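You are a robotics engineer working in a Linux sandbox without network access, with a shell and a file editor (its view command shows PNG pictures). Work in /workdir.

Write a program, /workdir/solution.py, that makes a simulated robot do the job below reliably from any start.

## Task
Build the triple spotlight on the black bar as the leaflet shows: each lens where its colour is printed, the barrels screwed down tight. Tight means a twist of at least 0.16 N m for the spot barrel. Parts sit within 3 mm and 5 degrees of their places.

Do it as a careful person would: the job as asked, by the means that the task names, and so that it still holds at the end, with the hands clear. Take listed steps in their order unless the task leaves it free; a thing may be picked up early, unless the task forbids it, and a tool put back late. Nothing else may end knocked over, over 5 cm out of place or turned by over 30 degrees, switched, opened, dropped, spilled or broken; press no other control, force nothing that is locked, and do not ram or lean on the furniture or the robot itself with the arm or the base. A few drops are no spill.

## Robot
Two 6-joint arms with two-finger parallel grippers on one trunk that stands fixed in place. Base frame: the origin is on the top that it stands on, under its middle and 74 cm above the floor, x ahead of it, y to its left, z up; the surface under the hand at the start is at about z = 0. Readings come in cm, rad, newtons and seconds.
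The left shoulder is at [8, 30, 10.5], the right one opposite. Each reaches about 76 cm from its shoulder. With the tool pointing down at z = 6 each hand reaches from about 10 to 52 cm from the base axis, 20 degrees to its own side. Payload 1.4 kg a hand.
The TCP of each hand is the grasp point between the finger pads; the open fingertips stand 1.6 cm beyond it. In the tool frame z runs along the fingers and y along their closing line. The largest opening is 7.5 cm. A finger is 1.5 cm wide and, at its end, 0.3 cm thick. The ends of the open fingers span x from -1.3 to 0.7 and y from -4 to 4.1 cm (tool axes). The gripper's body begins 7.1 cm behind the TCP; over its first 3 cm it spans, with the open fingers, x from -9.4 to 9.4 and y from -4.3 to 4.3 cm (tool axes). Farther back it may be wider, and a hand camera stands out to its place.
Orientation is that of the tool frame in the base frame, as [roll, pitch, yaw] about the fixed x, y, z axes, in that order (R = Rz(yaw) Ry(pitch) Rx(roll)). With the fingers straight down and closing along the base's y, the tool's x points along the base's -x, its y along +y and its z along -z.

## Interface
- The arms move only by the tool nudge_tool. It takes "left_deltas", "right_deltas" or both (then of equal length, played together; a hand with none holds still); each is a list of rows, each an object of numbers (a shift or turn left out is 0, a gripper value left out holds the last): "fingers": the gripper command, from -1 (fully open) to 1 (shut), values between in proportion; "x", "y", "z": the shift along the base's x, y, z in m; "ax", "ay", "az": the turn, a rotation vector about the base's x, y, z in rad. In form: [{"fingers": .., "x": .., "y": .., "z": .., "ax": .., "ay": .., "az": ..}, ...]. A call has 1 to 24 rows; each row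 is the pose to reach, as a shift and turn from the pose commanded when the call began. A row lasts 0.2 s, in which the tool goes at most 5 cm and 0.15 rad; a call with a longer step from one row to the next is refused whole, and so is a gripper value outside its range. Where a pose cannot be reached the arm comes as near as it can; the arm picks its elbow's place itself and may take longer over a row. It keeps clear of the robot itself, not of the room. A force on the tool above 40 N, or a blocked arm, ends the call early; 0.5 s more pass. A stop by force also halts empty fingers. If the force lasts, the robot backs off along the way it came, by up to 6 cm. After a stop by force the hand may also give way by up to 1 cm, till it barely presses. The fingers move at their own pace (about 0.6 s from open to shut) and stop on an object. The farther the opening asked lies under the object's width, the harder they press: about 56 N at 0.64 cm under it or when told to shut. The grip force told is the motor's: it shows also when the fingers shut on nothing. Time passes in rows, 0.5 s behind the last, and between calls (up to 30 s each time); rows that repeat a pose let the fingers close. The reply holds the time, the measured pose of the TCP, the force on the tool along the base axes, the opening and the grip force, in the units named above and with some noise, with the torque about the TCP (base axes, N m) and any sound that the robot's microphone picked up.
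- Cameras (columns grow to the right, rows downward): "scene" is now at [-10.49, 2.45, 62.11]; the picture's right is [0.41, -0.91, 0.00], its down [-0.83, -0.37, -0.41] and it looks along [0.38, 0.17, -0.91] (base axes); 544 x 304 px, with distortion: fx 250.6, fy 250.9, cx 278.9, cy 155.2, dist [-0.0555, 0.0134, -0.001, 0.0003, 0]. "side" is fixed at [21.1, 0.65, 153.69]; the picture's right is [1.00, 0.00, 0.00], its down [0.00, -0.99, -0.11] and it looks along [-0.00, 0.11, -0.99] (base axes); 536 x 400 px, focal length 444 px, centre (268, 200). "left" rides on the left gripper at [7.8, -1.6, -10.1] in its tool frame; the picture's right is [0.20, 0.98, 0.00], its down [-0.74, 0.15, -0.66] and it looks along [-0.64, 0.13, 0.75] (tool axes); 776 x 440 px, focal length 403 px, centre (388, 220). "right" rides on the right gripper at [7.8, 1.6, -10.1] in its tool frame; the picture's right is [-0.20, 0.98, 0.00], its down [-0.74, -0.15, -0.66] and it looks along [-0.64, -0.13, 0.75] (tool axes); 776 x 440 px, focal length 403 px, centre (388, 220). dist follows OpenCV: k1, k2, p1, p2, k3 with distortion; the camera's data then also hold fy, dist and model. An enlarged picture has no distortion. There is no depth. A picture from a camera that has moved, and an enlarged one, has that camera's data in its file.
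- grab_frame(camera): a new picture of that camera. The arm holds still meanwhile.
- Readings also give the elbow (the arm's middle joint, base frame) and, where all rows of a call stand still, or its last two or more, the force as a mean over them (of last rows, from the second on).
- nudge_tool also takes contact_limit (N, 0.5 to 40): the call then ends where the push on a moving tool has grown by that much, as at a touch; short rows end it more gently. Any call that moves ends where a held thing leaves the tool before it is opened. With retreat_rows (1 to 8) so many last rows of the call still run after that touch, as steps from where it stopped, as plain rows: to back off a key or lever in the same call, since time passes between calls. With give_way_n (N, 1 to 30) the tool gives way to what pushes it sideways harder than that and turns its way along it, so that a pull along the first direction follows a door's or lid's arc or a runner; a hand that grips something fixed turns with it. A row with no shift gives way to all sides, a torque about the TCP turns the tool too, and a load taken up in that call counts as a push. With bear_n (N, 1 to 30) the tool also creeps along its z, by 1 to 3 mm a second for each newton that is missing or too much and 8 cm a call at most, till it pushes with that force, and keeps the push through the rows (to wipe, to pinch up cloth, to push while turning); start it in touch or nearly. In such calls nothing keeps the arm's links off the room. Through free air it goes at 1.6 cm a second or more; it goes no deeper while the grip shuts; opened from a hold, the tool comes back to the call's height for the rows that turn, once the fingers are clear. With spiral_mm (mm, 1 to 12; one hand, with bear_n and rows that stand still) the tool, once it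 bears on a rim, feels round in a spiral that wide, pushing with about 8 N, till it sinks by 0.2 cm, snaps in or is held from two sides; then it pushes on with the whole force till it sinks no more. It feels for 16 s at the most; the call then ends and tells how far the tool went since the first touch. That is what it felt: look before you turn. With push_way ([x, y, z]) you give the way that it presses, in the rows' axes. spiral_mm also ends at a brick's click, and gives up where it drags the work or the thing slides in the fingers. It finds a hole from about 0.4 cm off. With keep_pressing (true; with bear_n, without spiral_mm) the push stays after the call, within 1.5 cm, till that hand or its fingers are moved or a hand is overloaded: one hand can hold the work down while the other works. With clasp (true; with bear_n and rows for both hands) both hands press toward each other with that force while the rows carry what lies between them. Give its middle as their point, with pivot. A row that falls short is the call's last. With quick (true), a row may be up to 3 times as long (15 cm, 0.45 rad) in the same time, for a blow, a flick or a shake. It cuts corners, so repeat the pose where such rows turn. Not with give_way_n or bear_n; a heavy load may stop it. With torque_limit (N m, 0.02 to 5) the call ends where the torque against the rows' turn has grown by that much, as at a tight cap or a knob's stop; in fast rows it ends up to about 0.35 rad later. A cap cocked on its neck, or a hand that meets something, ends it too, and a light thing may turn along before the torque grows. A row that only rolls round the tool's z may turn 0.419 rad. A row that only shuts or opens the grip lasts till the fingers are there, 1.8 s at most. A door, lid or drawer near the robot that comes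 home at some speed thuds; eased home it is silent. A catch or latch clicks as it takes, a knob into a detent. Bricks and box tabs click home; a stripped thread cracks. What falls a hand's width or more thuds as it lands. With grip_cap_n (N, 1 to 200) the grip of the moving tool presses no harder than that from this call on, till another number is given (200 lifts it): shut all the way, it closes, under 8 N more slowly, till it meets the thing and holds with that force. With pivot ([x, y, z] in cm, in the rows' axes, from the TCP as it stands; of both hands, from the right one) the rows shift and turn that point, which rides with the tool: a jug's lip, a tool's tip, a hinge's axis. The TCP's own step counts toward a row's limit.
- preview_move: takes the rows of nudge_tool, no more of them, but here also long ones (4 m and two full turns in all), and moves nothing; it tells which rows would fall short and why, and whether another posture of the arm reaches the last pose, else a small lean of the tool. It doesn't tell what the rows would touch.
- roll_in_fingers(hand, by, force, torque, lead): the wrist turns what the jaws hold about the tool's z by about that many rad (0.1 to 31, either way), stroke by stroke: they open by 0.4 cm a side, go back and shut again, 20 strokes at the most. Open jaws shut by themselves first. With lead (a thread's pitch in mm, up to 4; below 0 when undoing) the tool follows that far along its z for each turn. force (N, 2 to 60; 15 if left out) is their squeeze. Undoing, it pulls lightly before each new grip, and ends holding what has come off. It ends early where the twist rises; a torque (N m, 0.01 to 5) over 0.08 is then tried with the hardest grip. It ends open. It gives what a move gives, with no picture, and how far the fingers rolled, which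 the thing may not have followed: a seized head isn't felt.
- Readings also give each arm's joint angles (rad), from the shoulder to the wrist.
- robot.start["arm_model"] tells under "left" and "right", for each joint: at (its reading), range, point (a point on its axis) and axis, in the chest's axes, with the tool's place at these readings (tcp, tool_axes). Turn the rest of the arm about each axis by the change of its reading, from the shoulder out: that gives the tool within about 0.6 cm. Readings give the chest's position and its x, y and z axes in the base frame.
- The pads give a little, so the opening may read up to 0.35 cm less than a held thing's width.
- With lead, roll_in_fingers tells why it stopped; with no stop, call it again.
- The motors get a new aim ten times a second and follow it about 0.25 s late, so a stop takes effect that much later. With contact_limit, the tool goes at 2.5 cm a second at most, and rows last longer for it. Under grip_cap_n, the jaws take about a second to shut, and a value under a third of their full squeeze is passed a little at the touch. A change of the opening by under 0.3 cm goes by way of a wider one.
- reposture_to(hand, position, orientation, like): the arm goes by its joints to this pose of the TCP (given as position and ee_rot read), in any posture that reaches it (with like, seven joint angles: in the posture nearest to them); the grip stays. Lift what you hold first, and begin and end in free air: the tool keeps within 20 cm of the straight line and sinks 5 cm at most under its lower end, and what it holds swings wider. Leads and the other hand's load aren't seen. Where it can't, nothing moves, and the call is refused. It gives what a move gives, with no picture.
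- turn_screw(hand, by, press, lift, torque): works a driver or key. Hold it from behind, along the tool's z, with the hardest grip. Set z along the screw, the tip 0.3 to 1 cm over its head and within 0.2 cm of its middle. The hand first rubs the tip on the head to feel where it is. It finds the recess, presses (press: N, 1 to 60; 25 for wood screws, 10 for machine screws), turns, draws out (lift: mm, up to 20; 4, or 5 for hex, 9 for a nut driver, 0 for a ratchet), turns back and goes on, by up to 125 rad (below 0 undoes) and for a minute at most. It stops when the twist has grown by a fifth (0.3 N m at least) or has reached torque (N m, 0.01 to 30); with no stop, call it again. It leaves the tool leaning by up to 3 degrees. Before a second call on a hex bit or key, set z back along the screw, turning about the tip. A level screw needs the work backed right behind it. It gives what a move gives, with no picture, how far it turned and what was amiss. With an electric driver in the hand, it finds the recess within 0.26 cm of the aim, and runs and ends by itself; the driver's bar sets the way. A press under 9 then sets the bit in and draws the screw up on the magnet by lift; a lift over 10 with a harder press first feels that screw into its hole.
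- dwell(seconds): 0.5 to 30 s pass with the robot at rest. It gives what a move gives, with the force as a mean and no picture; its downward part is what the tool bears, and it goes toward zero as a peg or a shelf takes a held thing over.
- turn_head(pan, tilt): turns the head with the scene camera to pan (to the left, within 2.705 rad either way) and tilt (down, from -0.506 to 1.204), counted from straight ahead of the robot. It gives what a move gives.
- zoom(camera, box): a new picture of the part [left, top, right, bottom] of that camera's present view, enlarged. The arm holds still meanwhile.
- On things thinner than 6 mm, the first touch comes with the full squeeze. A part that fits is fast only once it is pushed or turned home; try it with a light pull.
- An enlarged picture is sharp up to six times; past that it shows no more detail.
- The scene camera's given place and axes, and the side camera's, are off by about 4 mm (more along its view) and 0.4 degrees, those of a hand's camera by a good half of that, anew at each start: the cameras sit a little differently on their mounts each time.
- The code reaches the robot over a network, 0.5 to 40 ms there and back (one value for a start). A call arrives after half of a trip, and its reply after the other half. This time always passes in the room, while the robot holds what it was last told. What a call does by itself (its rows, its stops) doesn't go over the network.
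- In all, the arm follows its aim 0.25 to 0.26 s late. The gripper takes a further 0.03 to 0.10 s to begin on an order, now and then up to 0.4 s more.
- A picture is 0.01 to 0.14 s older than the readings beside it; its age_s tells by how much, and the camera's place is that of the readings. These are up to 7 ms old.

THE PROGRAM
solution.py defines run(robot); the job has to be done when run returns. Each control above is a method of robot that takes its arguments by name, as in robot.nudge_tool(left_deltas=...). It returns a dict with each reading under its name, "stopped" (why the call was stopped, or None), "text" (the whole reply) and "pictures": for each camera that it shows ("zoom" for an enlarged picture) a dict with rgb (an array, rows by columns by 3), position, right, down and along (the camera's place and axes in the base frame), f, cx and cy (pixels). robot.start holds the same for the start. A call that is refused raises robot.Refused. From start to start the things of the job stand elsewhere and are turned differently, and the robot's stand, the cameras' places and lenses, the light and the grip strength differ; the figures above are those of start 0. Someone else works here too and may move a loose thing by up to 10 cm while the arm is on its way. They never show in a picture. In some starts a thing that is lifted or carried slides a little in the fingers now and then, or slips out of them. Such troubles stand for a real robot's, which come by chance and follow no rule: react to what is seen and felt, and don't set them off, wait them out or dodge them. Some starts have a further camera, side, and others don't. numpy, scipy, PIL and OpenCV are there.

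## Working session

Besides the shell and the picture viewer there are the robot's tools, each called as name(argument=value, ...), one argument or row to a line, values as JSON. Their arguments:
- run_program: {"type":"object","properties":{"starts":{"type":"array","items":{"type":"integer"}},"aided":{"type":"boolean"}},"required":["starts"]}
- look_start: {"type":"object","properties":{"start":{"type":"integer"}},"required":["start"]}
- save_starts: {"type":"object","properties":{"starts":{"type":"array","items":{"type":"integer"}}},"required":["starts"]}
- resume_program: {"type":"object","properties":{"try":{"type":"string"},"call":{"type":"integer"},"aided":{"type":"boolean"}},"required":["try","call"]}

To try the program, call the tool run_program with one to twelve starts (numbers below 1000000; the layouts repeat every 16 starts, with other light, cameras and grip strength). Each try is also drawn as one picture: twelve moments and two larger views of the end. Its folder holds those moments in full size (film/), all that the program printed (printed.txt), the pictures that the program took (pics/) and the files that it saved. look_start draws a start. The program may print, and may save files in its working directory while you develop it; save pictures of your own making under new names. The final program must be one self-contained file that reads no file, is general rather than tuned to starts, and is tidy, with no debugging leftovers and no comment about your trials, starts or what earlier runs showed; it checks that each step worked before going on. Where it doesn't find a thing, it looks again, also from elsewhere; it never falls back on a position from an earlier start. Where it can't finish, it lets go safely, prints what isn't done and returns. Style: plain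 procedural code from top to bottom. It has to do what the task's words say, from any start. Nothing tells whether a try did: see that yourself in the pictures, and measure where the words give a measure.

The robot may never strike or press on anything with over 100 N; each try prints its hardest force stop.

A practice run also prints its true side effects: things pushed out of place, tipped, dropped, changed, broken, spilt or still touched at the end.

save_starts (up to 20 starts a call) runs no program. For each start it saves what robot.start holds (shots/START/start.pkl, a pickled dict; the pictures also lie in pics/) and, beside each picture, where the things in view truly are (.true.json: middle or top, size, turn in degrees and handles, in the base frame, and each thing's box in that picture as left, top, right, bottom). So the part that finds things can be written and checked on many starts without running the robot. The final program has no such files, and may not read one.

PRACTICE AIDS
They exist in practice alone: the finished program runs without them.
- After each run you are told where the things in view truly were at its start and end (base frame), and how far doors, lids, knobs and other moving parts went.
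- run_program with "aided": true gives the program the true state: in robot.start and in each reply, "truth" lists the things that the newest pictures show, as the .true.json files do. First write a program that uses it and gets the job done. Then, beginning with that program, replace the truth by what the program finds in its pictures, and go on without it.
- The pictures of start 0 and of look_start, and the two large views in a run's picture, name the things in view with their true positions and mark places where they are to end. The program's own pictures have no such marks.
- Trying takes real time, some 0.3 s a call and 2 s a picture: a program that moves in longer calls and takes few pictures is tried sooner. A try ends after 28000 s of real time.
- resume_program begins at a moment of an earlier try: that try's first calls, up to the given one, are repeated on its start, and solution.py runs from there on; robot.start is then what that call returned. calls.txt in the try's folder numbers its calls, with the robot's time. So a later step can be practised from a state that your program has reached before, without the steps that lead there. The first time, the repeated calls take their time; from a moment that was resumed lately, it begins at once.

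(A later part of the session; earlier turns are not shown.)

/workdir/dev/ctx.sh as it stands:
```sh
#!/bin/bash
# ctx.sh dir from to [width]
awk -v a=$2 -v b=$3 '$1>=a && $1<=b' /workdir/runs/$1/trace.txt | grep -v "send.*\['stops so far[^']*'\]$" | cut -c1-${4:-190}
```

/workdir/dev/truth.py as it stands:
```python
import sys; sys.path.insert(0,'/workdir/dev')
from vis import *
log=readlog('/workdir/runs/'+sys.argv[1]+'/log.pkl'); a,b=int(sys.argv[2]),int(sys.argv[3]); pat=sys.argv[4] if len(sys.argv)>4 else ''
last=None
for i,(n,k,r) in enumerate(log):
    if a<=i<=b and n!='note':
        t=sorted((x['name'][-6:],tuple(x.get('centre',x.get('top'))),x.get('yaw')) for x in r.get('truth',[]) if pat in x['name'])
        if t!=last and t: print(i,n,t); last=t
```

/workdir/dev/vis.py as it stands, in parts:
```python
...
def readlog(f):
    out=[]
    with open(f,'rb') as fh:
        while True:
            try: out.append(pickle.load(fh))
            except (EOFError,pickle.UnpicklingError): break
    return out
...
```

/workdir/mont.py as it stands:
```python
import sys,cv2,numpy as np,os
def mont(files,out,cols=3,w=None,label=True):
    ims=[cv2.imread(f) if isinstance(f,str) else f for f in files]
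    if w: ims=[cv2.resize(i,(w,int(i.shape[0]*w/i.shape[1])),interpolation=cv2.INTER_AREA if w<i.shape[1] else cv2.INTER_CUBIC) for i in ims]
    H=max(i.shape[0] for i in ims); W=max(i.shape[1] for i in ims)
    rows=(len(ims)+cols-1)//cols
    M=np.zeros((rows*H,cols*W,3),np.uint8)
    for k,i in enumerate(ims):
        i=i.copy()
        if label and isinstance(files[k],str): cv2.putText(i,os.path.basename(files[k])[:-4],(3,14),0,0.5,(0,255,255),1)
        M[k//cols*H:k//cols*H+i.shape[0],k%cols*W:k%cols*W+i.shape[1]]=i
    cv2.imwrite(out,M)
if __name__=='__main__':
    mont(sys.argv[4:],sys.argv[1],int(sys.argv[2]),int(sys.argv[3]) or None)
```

```bash
cd /workdir; python3 mont.py /tmp/m.png 2 776 runs/024_start71/o0{905,917,928,930}.jpg;  dev/ctx.sh 024_start71 795 845 150 | grep -v "survey $\|withdraw $"; grep runs /tmp/r24.log
```

```text
 795   sight_part True [barrel 0.85,barrel 0.85] change [ 3.1 -1.7  0.   0.  -0.   0. ] bias [ 0.1  6.2  0.8 -3.1]
 795  approach True
 795  pick_up 
 797   sight_part True [barrel 0.87,barrel 0.87] change [ 0.6 -2.3  0.  -0.  -0.  -0. ] bias [ 0.2  6.6  0.8 -2.5]
 799   sight_part True [barrel 0.90,barrel 0.91] change [-0.1 -0.6 -0.   0.   0.   0. ] bias [ 0.1  6.6  0.8 -2.5]
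 800   grip True 5.54
 801  mount 
 801   vantage [ -0.  -50.    0.1]
 804   measure [barrel 0.86,bar 0.74] rel [-53.8 -21.7 100.    0.7  -0.4   1.2] inhand [ 0.3  0.2  0.   0.2 -0.  -0. ] bar [-10.4   1.5] bias [ 0.5  6
 807   measure [barrel 0.83,bar 0.85] rel [-4.3  1.  74.8  0.9  0.2  0.3] inhand [-0.1  0.1 -0.5  0.   0.1  0. ] bar [-3.6 -1.3] bias [  0.9   5.7   1
 809   measure [barrel 0.84,bar 0.82] rel [-0.5  0.3 71.1 -0.2 -0.  -0.2] inhand [ 0. -0.  0. -0. -0.  0.] bar [-0.3  0.1] bias [  0.8   5.9   1.6 -10
 810   sink_by 1.51 went 1.61 F [3.6, -2.8, -0.4]
 811   measure [barrel 0.80,bar 0.81] rel [-1.1  0.4 54.8 -0.6  0.2 -0.1] inhand [-0.1  0.1  0.   0.1  0.1  0. ] bar [-0.2  0.7] bias [  0.6   6.2   1
 813   measure [barrel 0.83,bar 0.72] rel [-1.7 -0.2 33.9  0.  -0.1 -0.1] inhand [ 0.1 -0.1 -0.  -0.1 -0.1  0. ] bar [-2.4 -0.1] bias [  0.5   5.9   1
 815   measure [barrel 0.81,bar 0.64,bar 0.64] rel [ 1.9 -0.6 20.9  2.1  2.2  0. ] inhand [ 0. -0. -0.  0. -0.  0.] bar [ 5.6 -1.2] bias [ 4.   6.   1
 817   measure [barrel 0.83,bar 0.61,bar 0.60] rel [ 3.5 -2.1 14.6 -0.3 -0.8 -0. ] inhand [-0. -0. -0.  0.  0.  0.] bar [ 2.8 -0.2] bias [ 3.1  5.9  1
 819   measure [barrel 0.81,bar 0.62,bar 0.62] rel [-5.3  1.  18.9  1.4 -2.1  0.2] inhand [-0.  0.  0. -0.  0.  0.] bar [-7.8 -2.2] bias [ 2.6  3.8  1
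 821   measure [barrel 0.79,bar 0.61,bar 0.65] rel [ 2.3 -0.1 16.6  2.   0.9 -0.2] inhand [ 0.   0.  -0.1  0.   0.   0. ] bar [ 3.8 -1.8] bias [ 4.3  
 822   sink_by 1.76 went 0.96 F [-0.4, -2.2, 11.3]
 823   measure [barrel 0.87,bar 0.69] rel [-0.7 -0.9  8.4  1.   0.6  0. ] inhand [-0.  -0.4 -0.  -0.5 -0.   0. ] bar [-1.5  0.6] bias [ 3.8  2.8  1.9 
 826   measure [barrel 0.81,bar 0.64,bar 0.68] rel [ 0.6 -1.  14.4  1.4  2.7  0. ] inhand [ 0.   0.  -0.2  0.1  0.1  0. ] bar [ 4.6 -1.2] bias [ 6.8  
 828   measure [barrel 0.87,bar 0.62,bar 0.62] rel [-0.9 -1.3 14.  -0.6 -2.7 -0. ] inhand [-0.   0.   0.1  0.   0.   0. ] bar [-3.8 -0.5] bias [ 4.2  
 830   measure [barrel 0.82,bar 0.63,bar 0.64] rel [ 4.  -1.4 12.7  1.9  1.  -0. ] inhand [ 0.1 -0.1 -0.1 -0.  -0.   0. ] bar [ 5.6 -2.2] bias [ 6.2  
 832   measure [barrel 0.82,bar 0.61,bar 0.60] rel [ 0.3 -1.4 15.6 -1.2 -1.6 -0.1] inhand [-0.  0.  0.  0.  0. -0.] bar [-1.6 -0.1] bias [ 4.2  0.3  1
 833   sink_by 1.66 went 0.35 F [1.0, -1.7, 6.9]
 834   measure [barrel 0.84,bar 0.62,bar 0.62] rel [-5.5  1.  11.8 -1.1 -2.4 -0.1] inhand [-0.  -0.   0.1 -0.  -0.  -0. ] bar [-7.1  1.1] bias [ 3.9  
 837   measure [barrel 0.83,bar 0.61,bar 0.64] rel [ 1.7 -0.6 16.1  2.   0.8 -0. ] inhand [ 0.   0.  -0.1  0.   0.1  0. ] bar [ 4.4 -2. ] bias [ 5.6 -
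 839   measure [barrel 0.87,bar 0.60,bar 0.67] rel [-3.1  0.4  9.9 -7.8 -1.1  0.3] inhand [ 0.  -0.   0.1 -0.  -0.  -0. ] bar [-5.8  7.7] bias [ 0.7  
 841   measure [barrel 0.83,bar 0.62,bar 0.65] rel [ 0.9  1.4 16.2  4.5 -0.2  0.2] inhand [-0.1  0.   0.1 -0.  -0.  -0. ] bar [ 2.7 -4. ] bias [ 2.9  
 843   measure [barrel 0.84,bar 0.70] rel [ 0.4 -0.1 11.6  1.3  1.7 -0.1] inhand [ 0.1 -0.  -0.2  0.   0.   0. ] bar [ 2.8 -1.6] bias [ 5.   1.2  1.8 
 844   sink_by 1.26 went 0.21 F [1.8, -2.2, 4.0]
 845   measure [barrel 0.85,bar 0.68] rel [-0.5 -1.5  9.8  0.3  1.1 -0.1] inhand [ 0.2 -0.6  0.2 -0.4 -0.   0. ] bar [-0.7  0.9] bias [ 4.3  1.9  1.8 
runs/024_start71 calls 1485 of 1486 box mismatches 0 views 357 cpu 257
runs/024_start75 calls 461 of 462 box mismatches 0 views 71 cpu 87
runs/024_start64 calls 1041 of 1042 box mismatches 0 views 296 cpu 157
```

View /tmp/m.png

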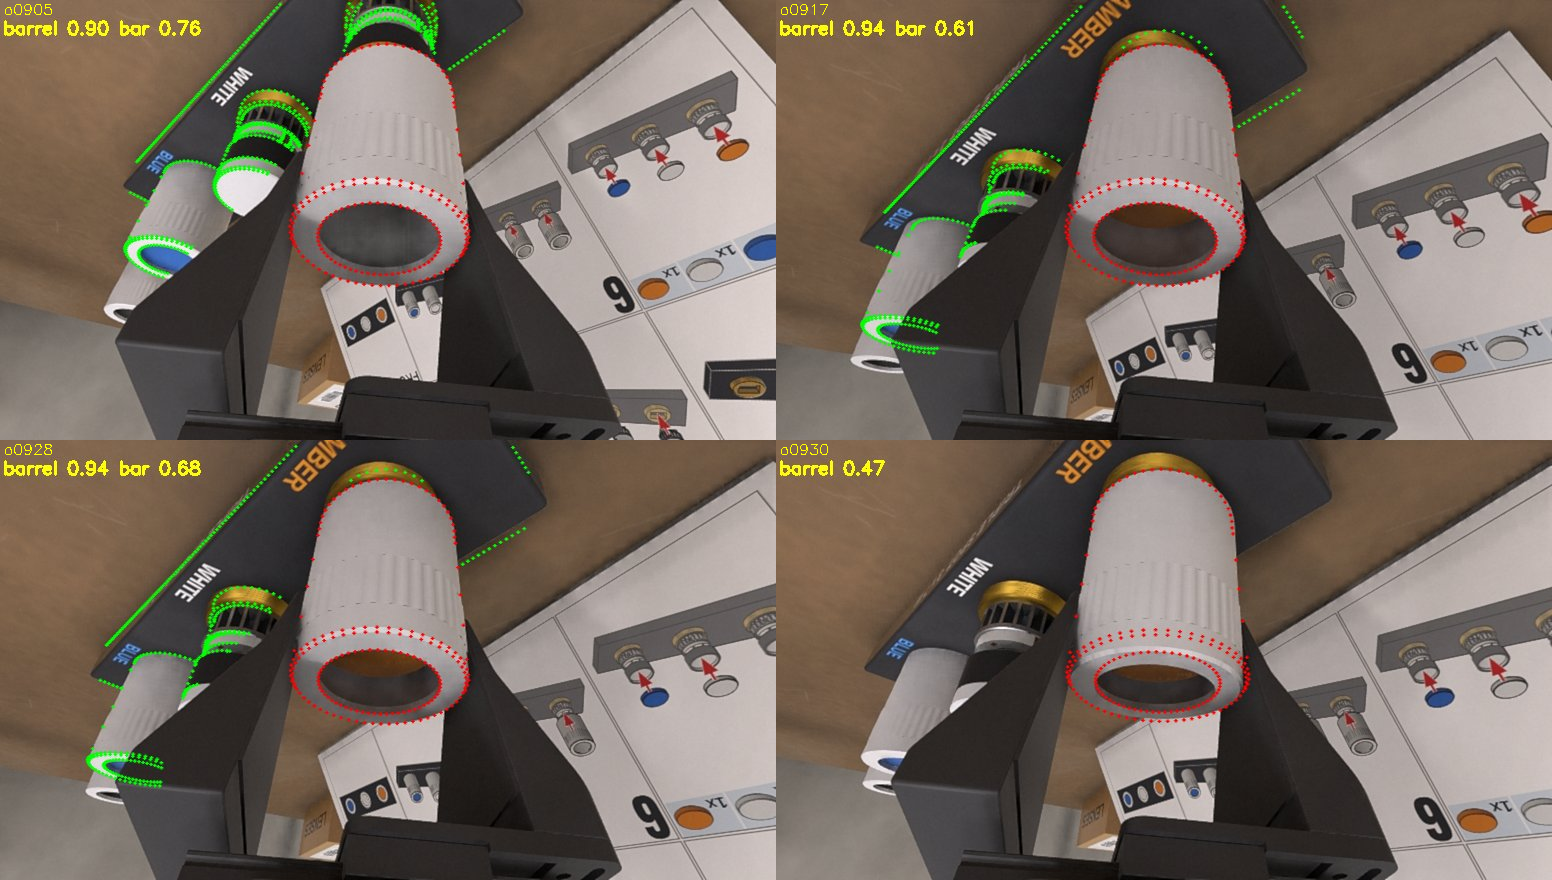

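```bash
cd /workdir; grep -h "!!" runs/024_start64/trace.txt | cut -c1-120; dev/ctx.sh 024_start64 380 425 170| grep -v "survey $\|withdraw $"; echo; dev/ctx.sh 024_start70 512 560 170| grep -v "survey $\|withdraw $"; echo; dev/ctx.sh 024_start71 515 526 170; echo;  dev/ctx.sh 024_start77 455 471 250; echo; grep -B12 -A3 "inspect" runs/024_start66/trace.txt | awk '/lens/' | grep -n inspect | cut -c1-170
```

```text
  92   !! mount a sink would not go into its seat []
 183   !! approach a sink is no longer where it was []
 389   !! approach a sink is no longer where it was []
 384  survey [bar 0.94] ['blue', 'white', 'amber'] [192.5  46.6   0.    0.    0.  106.9] [('barrel', 5, -13), ('barrel', 17, -20), ('barrel', 43, -3), ('lens', 33, -33), 
 384  approach right ('sink', None) at [ 32.3 -28.5] seat 1 spot None cost 0.2 tilt 0 head 4.97->6.94  t=737 real=1058
 389   sight_part False [sink 0.52,sink 0.49] change [0. 0. 0. 0. 0. 0.] bias [0. 0. 0. 0.]
 389   !! approach a sink is no longer where it was []
 417  survey [bar 0.93] ['blue', 'white', 'amber'] [192.5  46.6   0.    0.    0.  106.9] [('barrel', 5, -13), ('barrel', 17, -21), ('barrel', 43, -3), ('lens', 33, -33), 
 417  approach left ('sink', None) at [32.4 48.2] seat 1 spot None cost 0.2 tilt 0 head 0.65->3.67  t=761 real=1109
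 420   sight_part True [sink 0.77,sink 0.77] change [-6.  -2.2  0.   0.   0.   0.2] bias [-0.1  4.3 -3.3  0. ]
 420  approach True
 420  pick_up 
 422   sight_part True [sink 0.84,sink 0.84] change [-1.1  1.4 -0.   0.   0.  -0.2] bias [-0.8  5.2 -3.3  0.2]
 424   sight_part True [sink 0.87,sink 0.87] change [-0.5  1.4 -0.  -0.  -0.   0.5] bias [-0.7  4.9 -3.3  0.2]
 425   grip True 4.1

 515   stroke True 0.49 [(-20.0, 5.9)]
 516   sight_part True [barrel 0.95,barrel 0.96] change [-0.7 -0.6 -0.  -0.  -0.  -0. ] bias [ 1.7  0.   1.1 -1.7]
 516  approach right ('barrel', None) at [41.7 -9.4] seat 1 spot None cost 1.3 tilt 0.2 head 0.00->0.13  t=890 real=1531
 520   sight_part True [barrel 0.94,barrel 0.94] change [ 2.4 -3.9  0.  -0.  -0.  -0.2] bias [ 2.2 -0.1  1.1 -0.6]
 520   !! approach a barrel is no longer where it was []
 548  survey [bar 0.76] ['blue', 'white', 'amber'] [316.  -60.9  -0.    0.    0.   90.2] [('barrel', 42, -9), ('barrel', 41, -27)] {} [5, 4, 4]
 548  approach right ('barrel', None) at [ 40.7 -26.8] seat 2 spot None cost 1.5 tilt 0.3 head 0.26->0.52  t=910 real=1574
 551   sight_part True [barrel 0.94,barrel 0.94] change [ 2.6  0.7  0.  -0.  -0.   0. ] bias [ 2.3 -0.3 -0.3 -0.4]
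 551  approach True
 551  pick_up 
 553   sight_part True [barrel 0.96,barrel 0.96] change [-0.   0.1  0.   0.   0.  -0. ] bias [ 2.5 -0.4 -0.3  0.6]
 555   sight_part True [barrel 0.96,barrel 0.96] change [ 0.6  0.3  0.   0.  -0.   0. ] bias [ 2.5 -0.2 -0.3  0.9]
 557   sight_part True [barrel 0.96,barrel 0.96] change [-0.1  0.2  0.  -0.   0.   0. ] bias [ 2.5 -0.3 -0.3  0.9]
 559   sight_part True [barrel 0.94,barrel 0.94] change [-0.2 -0.1 -0.   0.  -0.  -0. ] bias [ 2.5 -0.3 -0.3  0.9]

 519   sight_part True [lens 0.87,lens 0.86] change [18.1 18.7  0.   0.  -0.   0. ] bias [-1.2 -4.4 -0.3 -3.8]
 519  approach False
 519  approach left ('lens', 'amber') at [ 20.3 -23.8] seat 2 spot None cost 2.7 tilt -0.35 head 0.65->1.44  t=896 real=1495
 525    !! sight_part a sighting does not fit the left arm's readings [lens 0.99,lens 0.99]
 525   !! approach a sighting does not fit the left arm's readings []
 525  withdraw 

 456   measure [lens 0.90,bar 0.67] rel [ 0.7  1.4  8.4 -0.4 -0.7 -0.1] inhand [0.  0.1 0.1 0.3 0.  0. ] bar [-0.  -0.9] bias [-0.7  1.2  2.9  0.2]
 458   measure [lens 0.90,bar 0.66,bar 0.66] rel [-0.2  1.1  6.4 -0.   0.3 -0.1] inhand [-0.   0.1  0.   0.1  0.   0. ] bar [-0.   0.3] bias [-0.7  1.2  2.8  0.3]
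 460   measure [lens 0.90,bar 0.68] rel [ 0.3 -0.3  6.3  0.2 -0.3  0. ] inhand [-0. -0.  0. -0.  0. -0.] bar [ 0.2 -0.2] bias [-0.6  1.2  2.9  0.3]
 461   sink_by 0.88 went 0.63 F [0.5, -0.3, 4.2]
 462   measure [lens 0.92,bar 0.68] rel [ 0.2  0.4 -0.3  0.2 -0.  -0.1] inhand [-0.  0.  0.  0.  0.  0.] bar [0.  0.3] bias [-0.7  1.2  2.9  0.7]
 466   inspect [bar 0.66,bar 0.65,lens 0.91,bar 0.60,bar 0.58,lens 0.91] [ 0.2  0.7  1.1  0.9 -0.2 -0.1] bias [-0.5  1.9  3.1 -0.5]
 466  approach right ('lens', 'amber') at [ 15.2 -35.6] seat 2 spot [ 10. -10.   0.] cost 3.8 tilt -0.65 head 5.89->6.81  t=802 real=1323
 469   sight_part True [lens 0.71,lens 0.69] change [ 4.3  1.5  0.  -0.  -0.  -0.4] bias [-1.1 -8.   3.  13.4]
 469  approach True
 469  pick_up 
 470   send right {} F [-0.5, -0.3, 0.0] M [0.03, 0.0, 0.08] stopped in row 5 (right hand): the arm was blocked (forearm on something outside); the commanded pose is now the measured one ['the right forearm leant on something, up to 15 N', 'stops so 
 470   !! pick_up the right arm was stopped: stopped in row 5 (right hand): the arm was blocked (forearm on something outside); the commanded pose is now the measured one []
 470  withdraw 
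 471   send left {} F [-0.8, -0.8, -0.2] M [-0.06, 0.01, -0.01]  ['the right forearm leant on something, up to 6 N', 'stops so far: 1']

12: 382   inspect [bar 0.81,lens 0.93,bar 0.80,lens 0.94] [-1.4 -0.  -0.   0.3  1.   0.1] bias [ 0.3  1.3  0.1 -1.6]
24: 409   inspect [bar 0.69,lens 0.91,bar 0.79,lens 0.91] [-0.5 -1.9  1.4 -0.4  0.2 -0.3] bias [-0.1  1.8  0.1 -2.2]
36: 441   inspect [bar 0.43,bar 0.76,lens 0.89,bar 0.55,bar 0.00,lens 0.86] [-0.6 -6.1 19.6 -1.9 -1.3  0.1] bias [ 1.9 11.6 -1.8  8.3]
47: 469   inspect [bar 0.79,lens 0.90,bar 0.81,lens 0.90] [ 0.4 -0.6  0.3 -0.   0.6  0.5] bias [ 2.7  1.3 -1.4 -2.2]
```

```bash
cd /workdir; cat dev/c9.py; grep runs /tmp/r24.log; python3 - <<'E'
import sys; sys.path.insert(0,'/workdir/dev')
from vis import *
log=[e for e in readlog('/workdir/runs/024_start77/log.pkl') if e[0]!='note']
for t in log[0][2]['truth']: print(t['name'],t.get('centre'),t.get('size'),t.get('yaw'))
for i in (467,470,471,472,473,474): print(i,log[i][0],{k:log[i][2].get(k) for k in('right_position','right_elbow','right_joint angles','right_ee_rot')})
E
ls runs/024_start77/film | head -20
```

```text
from c7 import *
R=[r for r in records() if r['args']['reach']<1 and r['fn']=='inspect' and r['caller']=='mount' and r['args']['kind']!='barrel']; S=collections.defaultdict(list)
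for r in R:
    w,v,g,bl,seat=setup(r); kind,local=g[-1]
    bar,c=locate(v,g,w['bar'],[],seat,(.25,.01))
    P,c1=fit_part(v,kind,bar@local,0.6,(0.4,0.06,0.06))
    bar2,c2=fit_edges(v,g[:-1],bar,(.2,.005,.005),[(kind,P)],0.15)
    tz=true_z(r,kind,P); a=rel(r,v,bar,kind,P,seat); b=rel(r,v,bar2,kind,P,seat)
    row=[c*10,c1*10,c2*10]+[x for q in (a,b) for x in (q[0]*10,np.hypot(q[2],q[3])*10,q[4]*57.3)]
    if tz[0]>.05 or b[0]>.22 or row[7]>2.5 or row[8]>4 or min(row[:3])<5.5: print(r['run'],r['n'],kind,np.array(tz),np.array(row))
    else: S[kind].append(row)
for k,A in S.items(): print(k,len(A),np.min(A,0),np.max(A,0))
runs/024_start71 calls 1485 of 1486 box mismatches 0 views 357 cpu 257
runs/024_start75 calls 461 of 462 box mismatches 0 views 71 cpu 87
runs/024_start64 calls 1041 of 1042 box mismatches 0 views 296 cpu 157
ceiling bar [33.6, -18.8, 1.7] [31.0, 8.5, 3.4] -90.0
heat sink [32.4, 15.2, 1.8] [4.2, 4.2, 3.6] 96.0
led module [43.1, -7.5, 0.6] [4.0, 4.0, 1.2] -139.0
reflector cup [17.6, 23.8, 1.2] [4.4, 4.4, 2.3] 13.0
amber lens [14.7, -34.3, 0.6] [4.4, 4.4, 1.2] -80.0
heat sink [38.9, 5.3, 1.8] [4.2, 4.2, 3.6] 22.0
led module [22.1, -12.4, 0.6] [4.0, 4.0, 1.2] -109.0
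reflector cup [23.1, -3.5, 1.2] [4.4, 4.4, 2.3] -87.0
white lens [24.2, -55.3, 0.6] [4.4, 4.4, 1.2] -115.0
heat sink [12.5, 8.7, 1.8] [4.2, 4.2, 3.6] 82.0
led module [51.7, 13.3, 0.6] [4.0, 4.0, 1.2] -2.0
reflector cup [32.8, 23.3, 1.2] [4.4, 4.4, 2.3] 28.0
blue lens [37.7, -56.9, 0.6] [4.4, 4.4, 1.2] -100.0
spot barrel [35.4, -42.6, 3.5] [5.6, 5.6, 7.0] 51.0
spot barrel [15.2, -49.5, 3.5] [5.6, 5.6, 7.0] -87.0
spot barrel [43.6, -25.6, 3.5] [5.6, 5.6, 7.0] -91.0
467 nudge_tool {'right_position': [21.0, -38.02, 9.45], 'right_elbow': [12.9, -33.49, 36.29], 'right_joint angles': [-0.471, 0.22, 0.0, 1.89, 1.506, 1.588, -0.005], 'right_ee_rot': [-3.127, -0.474, 2.676]}
470 nudge_tool {'right_position': [17.85, -36.31, 5.1], 'right_elbow': [16.11, -35.3, 35.19], 'right_joint angles': [-0.483, 0.365, 0.0, 2.053, 1.415, 1.562, -0.052], 'right_ee_rot': [3.089, -0.69, 2.726]}
471 nudge_tool {'right_position': [17.85, -36.33, 5.11], 'right_elbow': [16.11, -35.3, 35.19], 'right_joint angles': [-0.483, 0.365, 0.0, 2.053, 1.417, 1.562, -0.052], 'right_ee_rot': [3.089, -0.69, 2.724]}
472 nudge_tool {'right_position': [17.85, -36.33, 5.11], 'right_elbow': [16.11, -35.3, 35.19], 'right_joint angles': [-0.483, 0.365, 0.0, 2.053, 1.417, 1.562, -0.052], 'right_ee_rot': [3.089, -0.69, 2.724]}
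473 nudge_tool {'right_position': [17.84, -36.34, 5.12], 'right_elbow': [16.11, -35.3, 35.19], 'right_joint angles': [-0.485, 0.365, 0.0, 2.053, 1.417, 1.562, -0.052], 'right_ee_rot': [3.091, -0.689, 2.724]}
474 nudge_tool {'right_position': [17.43, -36.17, 14.64], 'right_elbow': [0.69, -27.3, 35.71], 'right_joint angles': [-0.471, -0.304, 0.0, 2.012, 1.508, 1.585, -0.014], 'right_ee_rot': [-3.128, -0.075, 2.685]}
00_0s.png
01_54s.png
02_92s.png
03_148s.png
04_249s.png
05_401s.png
06_558s.png
07_770s.png
08_925s.png
09_1141s.png
10_1338s.png
11_1523s.png
```

```bash
cd /workdir; python3 mont.py /tmp/m.png 2 776 runs/024_start77/o0469.jpg runs/024_start77/film/07_770s.png  runs/024_start77/pics/000_scene.png $(ls runs/024_start77/pics/*.png | grep -v 000_ | sort -t/ -k4 -n | sed -n '2p'); grep -h "forearm\|leant" runs/02*/trace.txt | grep -o "the [a-z]* [a-z ]* leant on [^']*\|blocked ([^)]*)" | sort | uniq -c; dev/ctx.sh 024_start77 495 520 150 | grep -v "survey $"; tail -5 runs/024_start77/printed.txt
```

```text
      3 blocked (forearm on something outside)
      1 the left forearm leant on something, up to 4 N
      2 the left forearm leant on something, up to 6 N
      2 the left forearm leant on something, up to 7 N
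      1 the left forearm leant on something, up to 8 N
      1 the right forearm leant on something, up to 15 N
      1 the right forearm leant on something, up to 6 N
 498  survey [bar 0.85] ['blue', 'white', 'amber'] [ 333.5 -193.7   -0.     0.     0.    89.5] [('barrel', 35, -43), ('barrel', 42, -26), ('barrel', 1
 498  approach right ('lens', 'amber') at [ 15.7 -35.5] seat 2 spot [ 10. -10.   0.] cost 4.9 tilt -0.65 head 5.50->6.81  t=821 real=1369
 501   sight_part True [lens 0.87,lens 0.93] change [-12.    7.2   0.   -0.    0.    0.2] bias [1.3 0.8 2.7 2.5]
 501  approach True
 501  pick_up 
 503   sight_part True [lens 0.93,lens 0.93] change [-2.1  1.  -0.   0.  -0.  -1.7] bias [1.  2.2 2.7 2.7]
 505   sight_part True [lens 0.92,lens 0.92] change [ 0.4 -0.4  0.  -0.  -0.  -0.4] bias [1.1 2.3 2.7 2.8]
 506   grip True 4.29
 507  set_down 
 512   sink_by 0.70 went 0.66 F [0.1, -0.9, 1.8]
 513   sink_by 0.70 went 0.70 F [0.4, -0.5, 1.4]
 514   sink_by 0.70 went 0.36 F [0.4, -0.1, 3.6]
 515   sink_by 0.70 went 0.04 F [0.2, 1.0, 7.8]
 518  approach right ('lens', 'amber') at [  9.6 -10.2] seat 2 spot None cost 0.1 tilt 0 head 1.31->6.81  t=869 real=1415
Looking again, as the fingers do not get to a sink.
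Looking again, as the right arm was stopped: stopped in row 5 (right hand): the arm was blocked (forearm on something outside); the commanded pose is now the measured one.
The spotlight is built and its barrels are tight.
```

View /tmp/m.png

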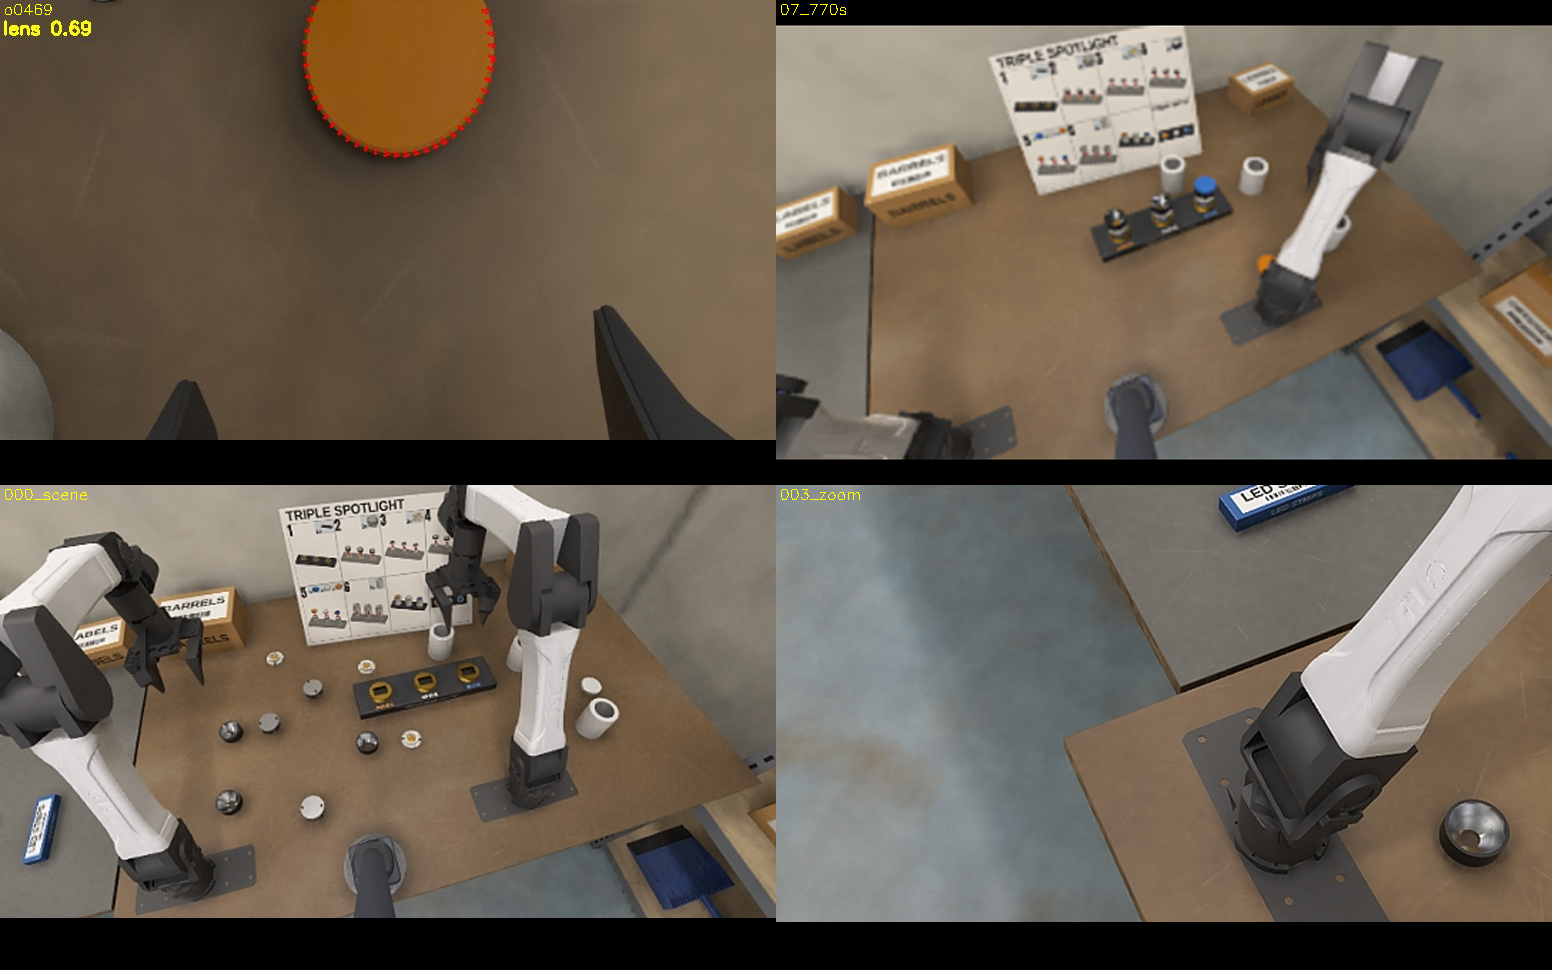

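```bash
cd /workdir; grep -H "leant\|blocked" runs/02*/trace.txt | sed 's/F \[.*M \[[^]]*\]//' | cut -c1-200; python3 dev/truth.py 024_start77 465 475 barrel | cut -c1-200; cat > /tmp/a.py <<'E'
import sys,glob,re; sys.path.insert(0,'/workdir/dev')
from vis import *
for d in sorted(glob.glob('/workdir/runs/02*')):
    if 'leant' not in open(d+'/trace.txt').read(): continue
    log=[e for e in readlog(d+'/log.pkl') if e[0]!='note']
    for i,(n,k,r) in enumerate(log):
        m=re.search(r'the (\w+) forearm leant[^\n]*',r.get('text',''))
        if m:
            h=m.group(1); p=[e[2] for e in log[:i] if e[0]=='nudge_tool'][-1]
            print(d[-11:],i,m.group(0),'\n   from',p[h+'_position'],p[h+'_joint angles'],'\n   to',r[h+'_position'],r[h+'_joint angles'],r[h+'_elbow'])
E
python3 /tmp/a.py
```

```text
runs/024_start75/trace.txt: 349   send left {}   ["left hand out of reach, approached as far as the arm can: row 6 (row 6: the arm would meet the robot's body; short by 1.9 cm and 0.122 rad)", 'the le
runs/024_start75/trace.txt: 352   send left {}   ['left hand out of reach, approached as far as the arm can: row 1 (row 1: joint 4 at its end (1 is at the shoulder); short by 0.5 cm and 0.0 rad)', 'th
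runs/024_start75/trace.txt: 382   send left {}   ["left hand out of reach, approached as far as the arm can: row 6 (row 6: the arm would meet the robot's body; short by 1.8 cm and 0.105 rad)", 'the le
runs/024_start75/trace.txt: 385   send left {}   ['left hand out of reach, approached as far as the arm can: row 1 (row 1: joint 4 at its end (1 is at the shoulder); short by 0.8 cm and 0.017 rad)', '
runs/024_start75/trace.txt: 415   send left {}   ["left hand out of reach, approached as far as the arm can: row 6 (row 6: the arm would meet the robot's body; short by 1.7 cm and 0.105 rad)", 'the le
runs/024_start75/trace.txt: 418   send left {}   ['left hand out of reach, approached as far as the arm can: row 1 (row 1: joint 4 at its end (1 is at the shoulder); short by 0.8 cm and 0.017 rad)', '
runs/024_start77/trace.txt: 470   send right {}  stopped in row 5 (right hand): the arm was blocked (forearm on something outside); the commanded pose is now the measured one ['the right forearm leant
runs/024_start77/trace.txt: 470   !! pick_up the right arm was stopped: stopped in row 5 (right hand): the arm was blocked (forearm on something outside); the commanded pose is now the measured one []
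runs/024_start77/trace.txt: 471   send left {}   ['the right forearm leant on something, up to 6 N', 'stops so far: 1']
465 nudge_tool [('barrel', (15.2, -49.5, 3.5), -87.0), ('barrel', (35.4, -42.6, 3.5), 51.0), ('barrel', (43.6, -25.6, 3.5), -91.0)]
473 nudge_tool [('barrel', (15.2, -49.5, 3.5), -87.0), ('barrel', (35.4, -42.7, 3.5), 51.0), ('barrel', (43.6, -25.6, 3.5), -91.0)]
474 nudge_tool [('barrel', (15.2, -49.5, 3.5), -87.0), ('barrel', (35.4, -42.6, 3.5), 51.0), ('barrel', (43.6, -25.6, 3.5), -91.0)]Traceback (most recent call last):
  File "/tmp/a.py", line 4, in <module>
    if 'leant' not in open(d+'/trace.txt').read(): continue
                      ~~~~^^^^^^^^^^^^^^^^
FileNotFoundError: [Errno 2] No such file or directory: '/workdir/runs/023_start49/trace.txt'
```

```bash
cd /workdir; (for s in 66 68 70 72 76 77; do OMP_NUM_THREADS=1 python3 dev/replay.py runs/024_start$s; done > /tmp/r24b.log 2>&1 &) ; cp -r src dev/src_024; sed -n 1,40p dev/c7.py; python3 - <<'E'
import sys; sys.path.insert(0,'/workdir/dev')
from vis import *
log=[e for e in readlog('/workdir/runs/024_start75/log.pkl') if e[0]!='note']
for i in (156,250,349): print(log[i][2]['text'],'\n',list(log[i][2].keys()),'\n')
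E
grep -h "bear_n" runs/024*/trace.txt | sed 's/.*M \[[^]]*\]//' | sed 's/[-0-9.]\+/N/g' | sort | uniq -c
```

```text
"""close views: old narrow search vs scatter search; stats of z and apparent height"""
from c2 import *
def locate(v,g,bar,bl,seat,doubt):
    M=search_moves(v,visible_edges(v,g,bar,bl),carry(bar,(SEATS[seat],0,4.)),doubt)
    return max([fit_edges(v,g,m@bar,(2*doubt[0],doubt[1],doubt[1]),bl) for m in M],key=lambda f:f[1],default=(bar,0.))
def narrow(v,g,bar,bl,seat,reach=.3):
    middle = carry(bar, (SEATS[seat], 0, max(local[2, 3] for _, local in g) + 1.0))
    edges = visible_edges(v, g, bar, bl)
    bar = search_shift(v, edges[np.linalg.norm(edges[:, :2] - middle[:2], axis=1) < 5.5], reach, min(reach, 1.8))@bar
    return fit_edges(v, g, bar, (.5,.01,.01), bl, 0.25)
def rel(r,v,bar,kind,P,seat):
    place=bar@pose((SEATS[seat],0,PARTS[kind]['seat'])); o=inverse(place)@P; eye=carry(inverse(place),v['pose'][:3,3])
    f=unit(eye[:2]); return o[2,3],o[2,3]-o[:2,3]@eye[:2]*eye[2]/(eye[:2]@eye[:2]),-o[:2,3]@f,o[0,3]*f[1]-o[1,3]*f[0],lean_of(o)
def true_z(r,kind,P):
    c=carry(P,(0,0,H[kind])); tp=[t for t in r['truth'] if NAMES.get(t['name'])==kind]
    if not tp: return np.nan,np.nan
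    t=min(tp,key=lambda t:np.linalg.norm(np.array(t['centre'])-c))
    return t['centre'][2]-{'sink':4.2,'led':5.8,'cup':7.1,'lens':8.4,'barrel':5.9}[kind],t['tilt']
if __name__=='__main__':
    R=[r for r in records() if r['args']['reach']<1 and r['caller'] in('slide_in','slip_over')]; out=[]
    for r in R:
        try: w,v,g,bl,seat=setup(r)
        except Setback: continue
        kind,P=bl[0]; t=time.time(); a=narrow(v,g,w['bar'],bl,seat); t1=time.time(); b=locate(v,g,w['bar'],bl,seat,(.2,.01)); t2=time.time()
        out.append((r['run'],r['n'],kind,true_z(r,kind,P),[(f[1],truth_err(r,f[0],bl),*rel(r,v,f[0],kind,P,seat)) for f in (a,b)],t1-t,t2-t1))
    pickle.dump(out,open('/tmp/c7.pkl','wb'))
time: 276.5
left_position: [15.42, 46.79, 17.0]
left_ee_rot: [3.11, -0.019, -2.096]
left_force: [0.1, -1.6, -0.7]
left_mean force: [-0.45, -0.97, -0.76]
left_wrist_torque: [0.05, -0.06, -0.02]
left_grip_width: 6.41
left_gripper_force: 0.1
left_joint angles: [-1.035, -0.105, 0.0, 1.751, 1.517, 1.602, 0.01]
left_elbow: [5.59, 29.3, 36.8]
right_position: [23.97, -22.09, 6.73]
right_ee_rot: [3.112, -0.354, -2.283]
right_force: [2.5, 3.3, 10.7]
right_mean force: [1.13, 0.58, 8.77]
right_wrist_torque: [0.2, 0.04, -0.05]
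right_grip_width: 4.14
right_gripper_force: 23.4
right_joint angles: [0.546, 0.222, 0.0, 1.934, 1.333, 1.649, -0.293]
right_elbow: [12.7, -25.89, 36.3]
right joints allow a turn about the tool's z of: [2.443, -1.745]
the right tool went since the first touch: [0.01, -0.01, -0.02]
chest position: [-0.01, 0.01, 10.51]
chest axes: [[1.0, 0.0, 0.0001], [0.0, 1.0, -0.0001], [-0.0001, 0.0001, 1.0]]
head pan, tilt: [-0.332, 1.009] 
 ['stopped', 'text', 'time', 'left_position', 'left_ee_rot', 'left_force', 'left_mean force', 'left_wrist_torque', 'left_grip_width', 'left_gripper_force', 'left_joint angles', 'left_elbow', 'right_position', 'right_ee_rot', 'right_force', 'right_mean force', 'right_wrist_torque', 'right_grip_width', 'right_gripper_force', 'right_joint angles', 'right_elbow', "right joints allow a turn about the tool's z of", 'the right tool went since the first touch', 'chest position', 'chest axes', 'head pan, tilt', 'truth', 'pictures', 'real'] 

time: 438.2
left_position: [1.51, 14.02, 14.84]
left_ee_rot: [-3.101, -0.108, 1.314]
left_force: [0.3, -0.2, 1.1]
left_wrist_torque: [-0.09, -0.04, -0.05]
left_grip_width: 6.41
left_gripper_force: 0.1
left_joint angles: [1.81, -0.136, 0.0, 1.885, 1.501, 1.532, -0.017]
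left_elbow: [6.39, 31.6, 36.69]
left hand out of reach, approached as far as the arm can: row 6 (row 6: the arm would meet the robot's body; short by 0.7 cm and 0.035 rad)
right_position: [15.96, -46.86, 17.41]
right_ee_rot: [3.122, 0.063, 2.061]
right_force: [0.5, 0.5, -2.0]
right_wrist_torque: [-0.03, 0.06, -0.01]
right_grip_width: 6.41
right_gripper_force: 0.0
right_joint angles: [-1.056, -0.161, 0.0, 1.77, 1.47, 1.553, 0.024]
right_elbow: [4.9, -27.99, 36.6]
left joints allow a turn about the tool's z of: [0.0, -0.873]
chest position: [-0.01, 0.01, 10.51]
chest axes: [[1.0, 0.0, 0.0], [0.0, 1.0, 0.0], [0.0, 0.0, 1.0]]
head pan, tilt: [-0.333, 1.009] 
 ['stopped', 'text', 'time', 'left_position', 'left_ee_rot', 'left_force', 'left_wrist_torque', 'left_grip_width', 'left_gripper_force', 'left_joint angles', 'left_elbow', 'left hand out of reach, approached as far as the arm can', 'right_position', 'right_ee_rot', 'right_force', 'right_wrist_torque', 'right_grip_width', 'right_gripper_force', 'right_joint angles', 'right_elbow', "left joints allow a turn about the tool's z of", 'chest position', 'chest axes', 'head pan, tilt', 'truth', 'pictures', 'real'] 

time: 538.5
left_position: [0.79, 14.31, 15.58]
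left_ee_rot: [-3.079, -0.079, 1.311]
left_force: [0.6, 0.3, 0.9]
left_wrist_torque: [0.0, -0.02, -0.01]
left_grip_width: 6.41
left_gripper_force: 0.1
left_joint angles: [1.831, -0.164, 0.0, 1.871, 1.513, 1.508, 0.0]
left_elbow: [6.6, 32.19, 36.51]
left hand out of reach, approached as far as the arm can: row 6 (row 6: the arm would meet the robot's body; short by 1.9 cm and 0.122 rad)
right_position: [16.26, -47.47, 18.46]
right_ee_rot: [3.102, 0.115, 2.053]
right_force: [0.9, -1.0, -0.2]
right_wrist_torque: [-0.01, 0.06, -0.01]
right_grip_width: 6.41
right_gripper_force: 0.1
right_joint angles: [-1.073, -0.175, 0.0, 1.731, 1.468, 1.532, 0.016]
right_elbow: [4.78, -27.71, 36.49]
left joints allow a turn about the tool's z of: [0.0, -0.873]
the left forearm leant on something, up to 7 N
chest position: [-0.01, 0.01, 10.51]
chest axes: [[1.0, 0.0, 0.0], [0.0, 1.0, 0.0], [0.0, 0.0, 1.0]]
head pan, tilt: [-0.332, 1.011] 
 ['stopped', 'text', 'time', 'left_position', 'left_ee_rot', 'left_force', 'left_wrist_torque', 'left_grip_width', 'left_gripper_force', 'left_joint angles', 'left_elbow', 'left hand out of reach, approached as far as the arm can', 'right_position', 'right_ee_rot', 'right_force', 'right_wrist_torque', 'right_grip_width', 'right_gripper_force', 'right_joint angles', 'right_elbow', "left joints allow a turn about the tool's z of", 'the left forearm leant on something, up to 7 N', 'chest position', 'chest axes', 'head pan, tilt', 'truth', 'pictures', 'real'] 

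      8   ['the left tool went since the first touch: [N, N, N]']
     10   ['the right tool went since the first touch: [N, N, N]']
      3  stopped in row N (left hand): it sank and bears again, or is held from two sides; the commanded pose is now the measured one ['the left tool went since the first touch: [N, N, N]', 'stopped in row N (left hand): it sank and bears again, or is held from two sides; the commanded pose is now the measured one']
```

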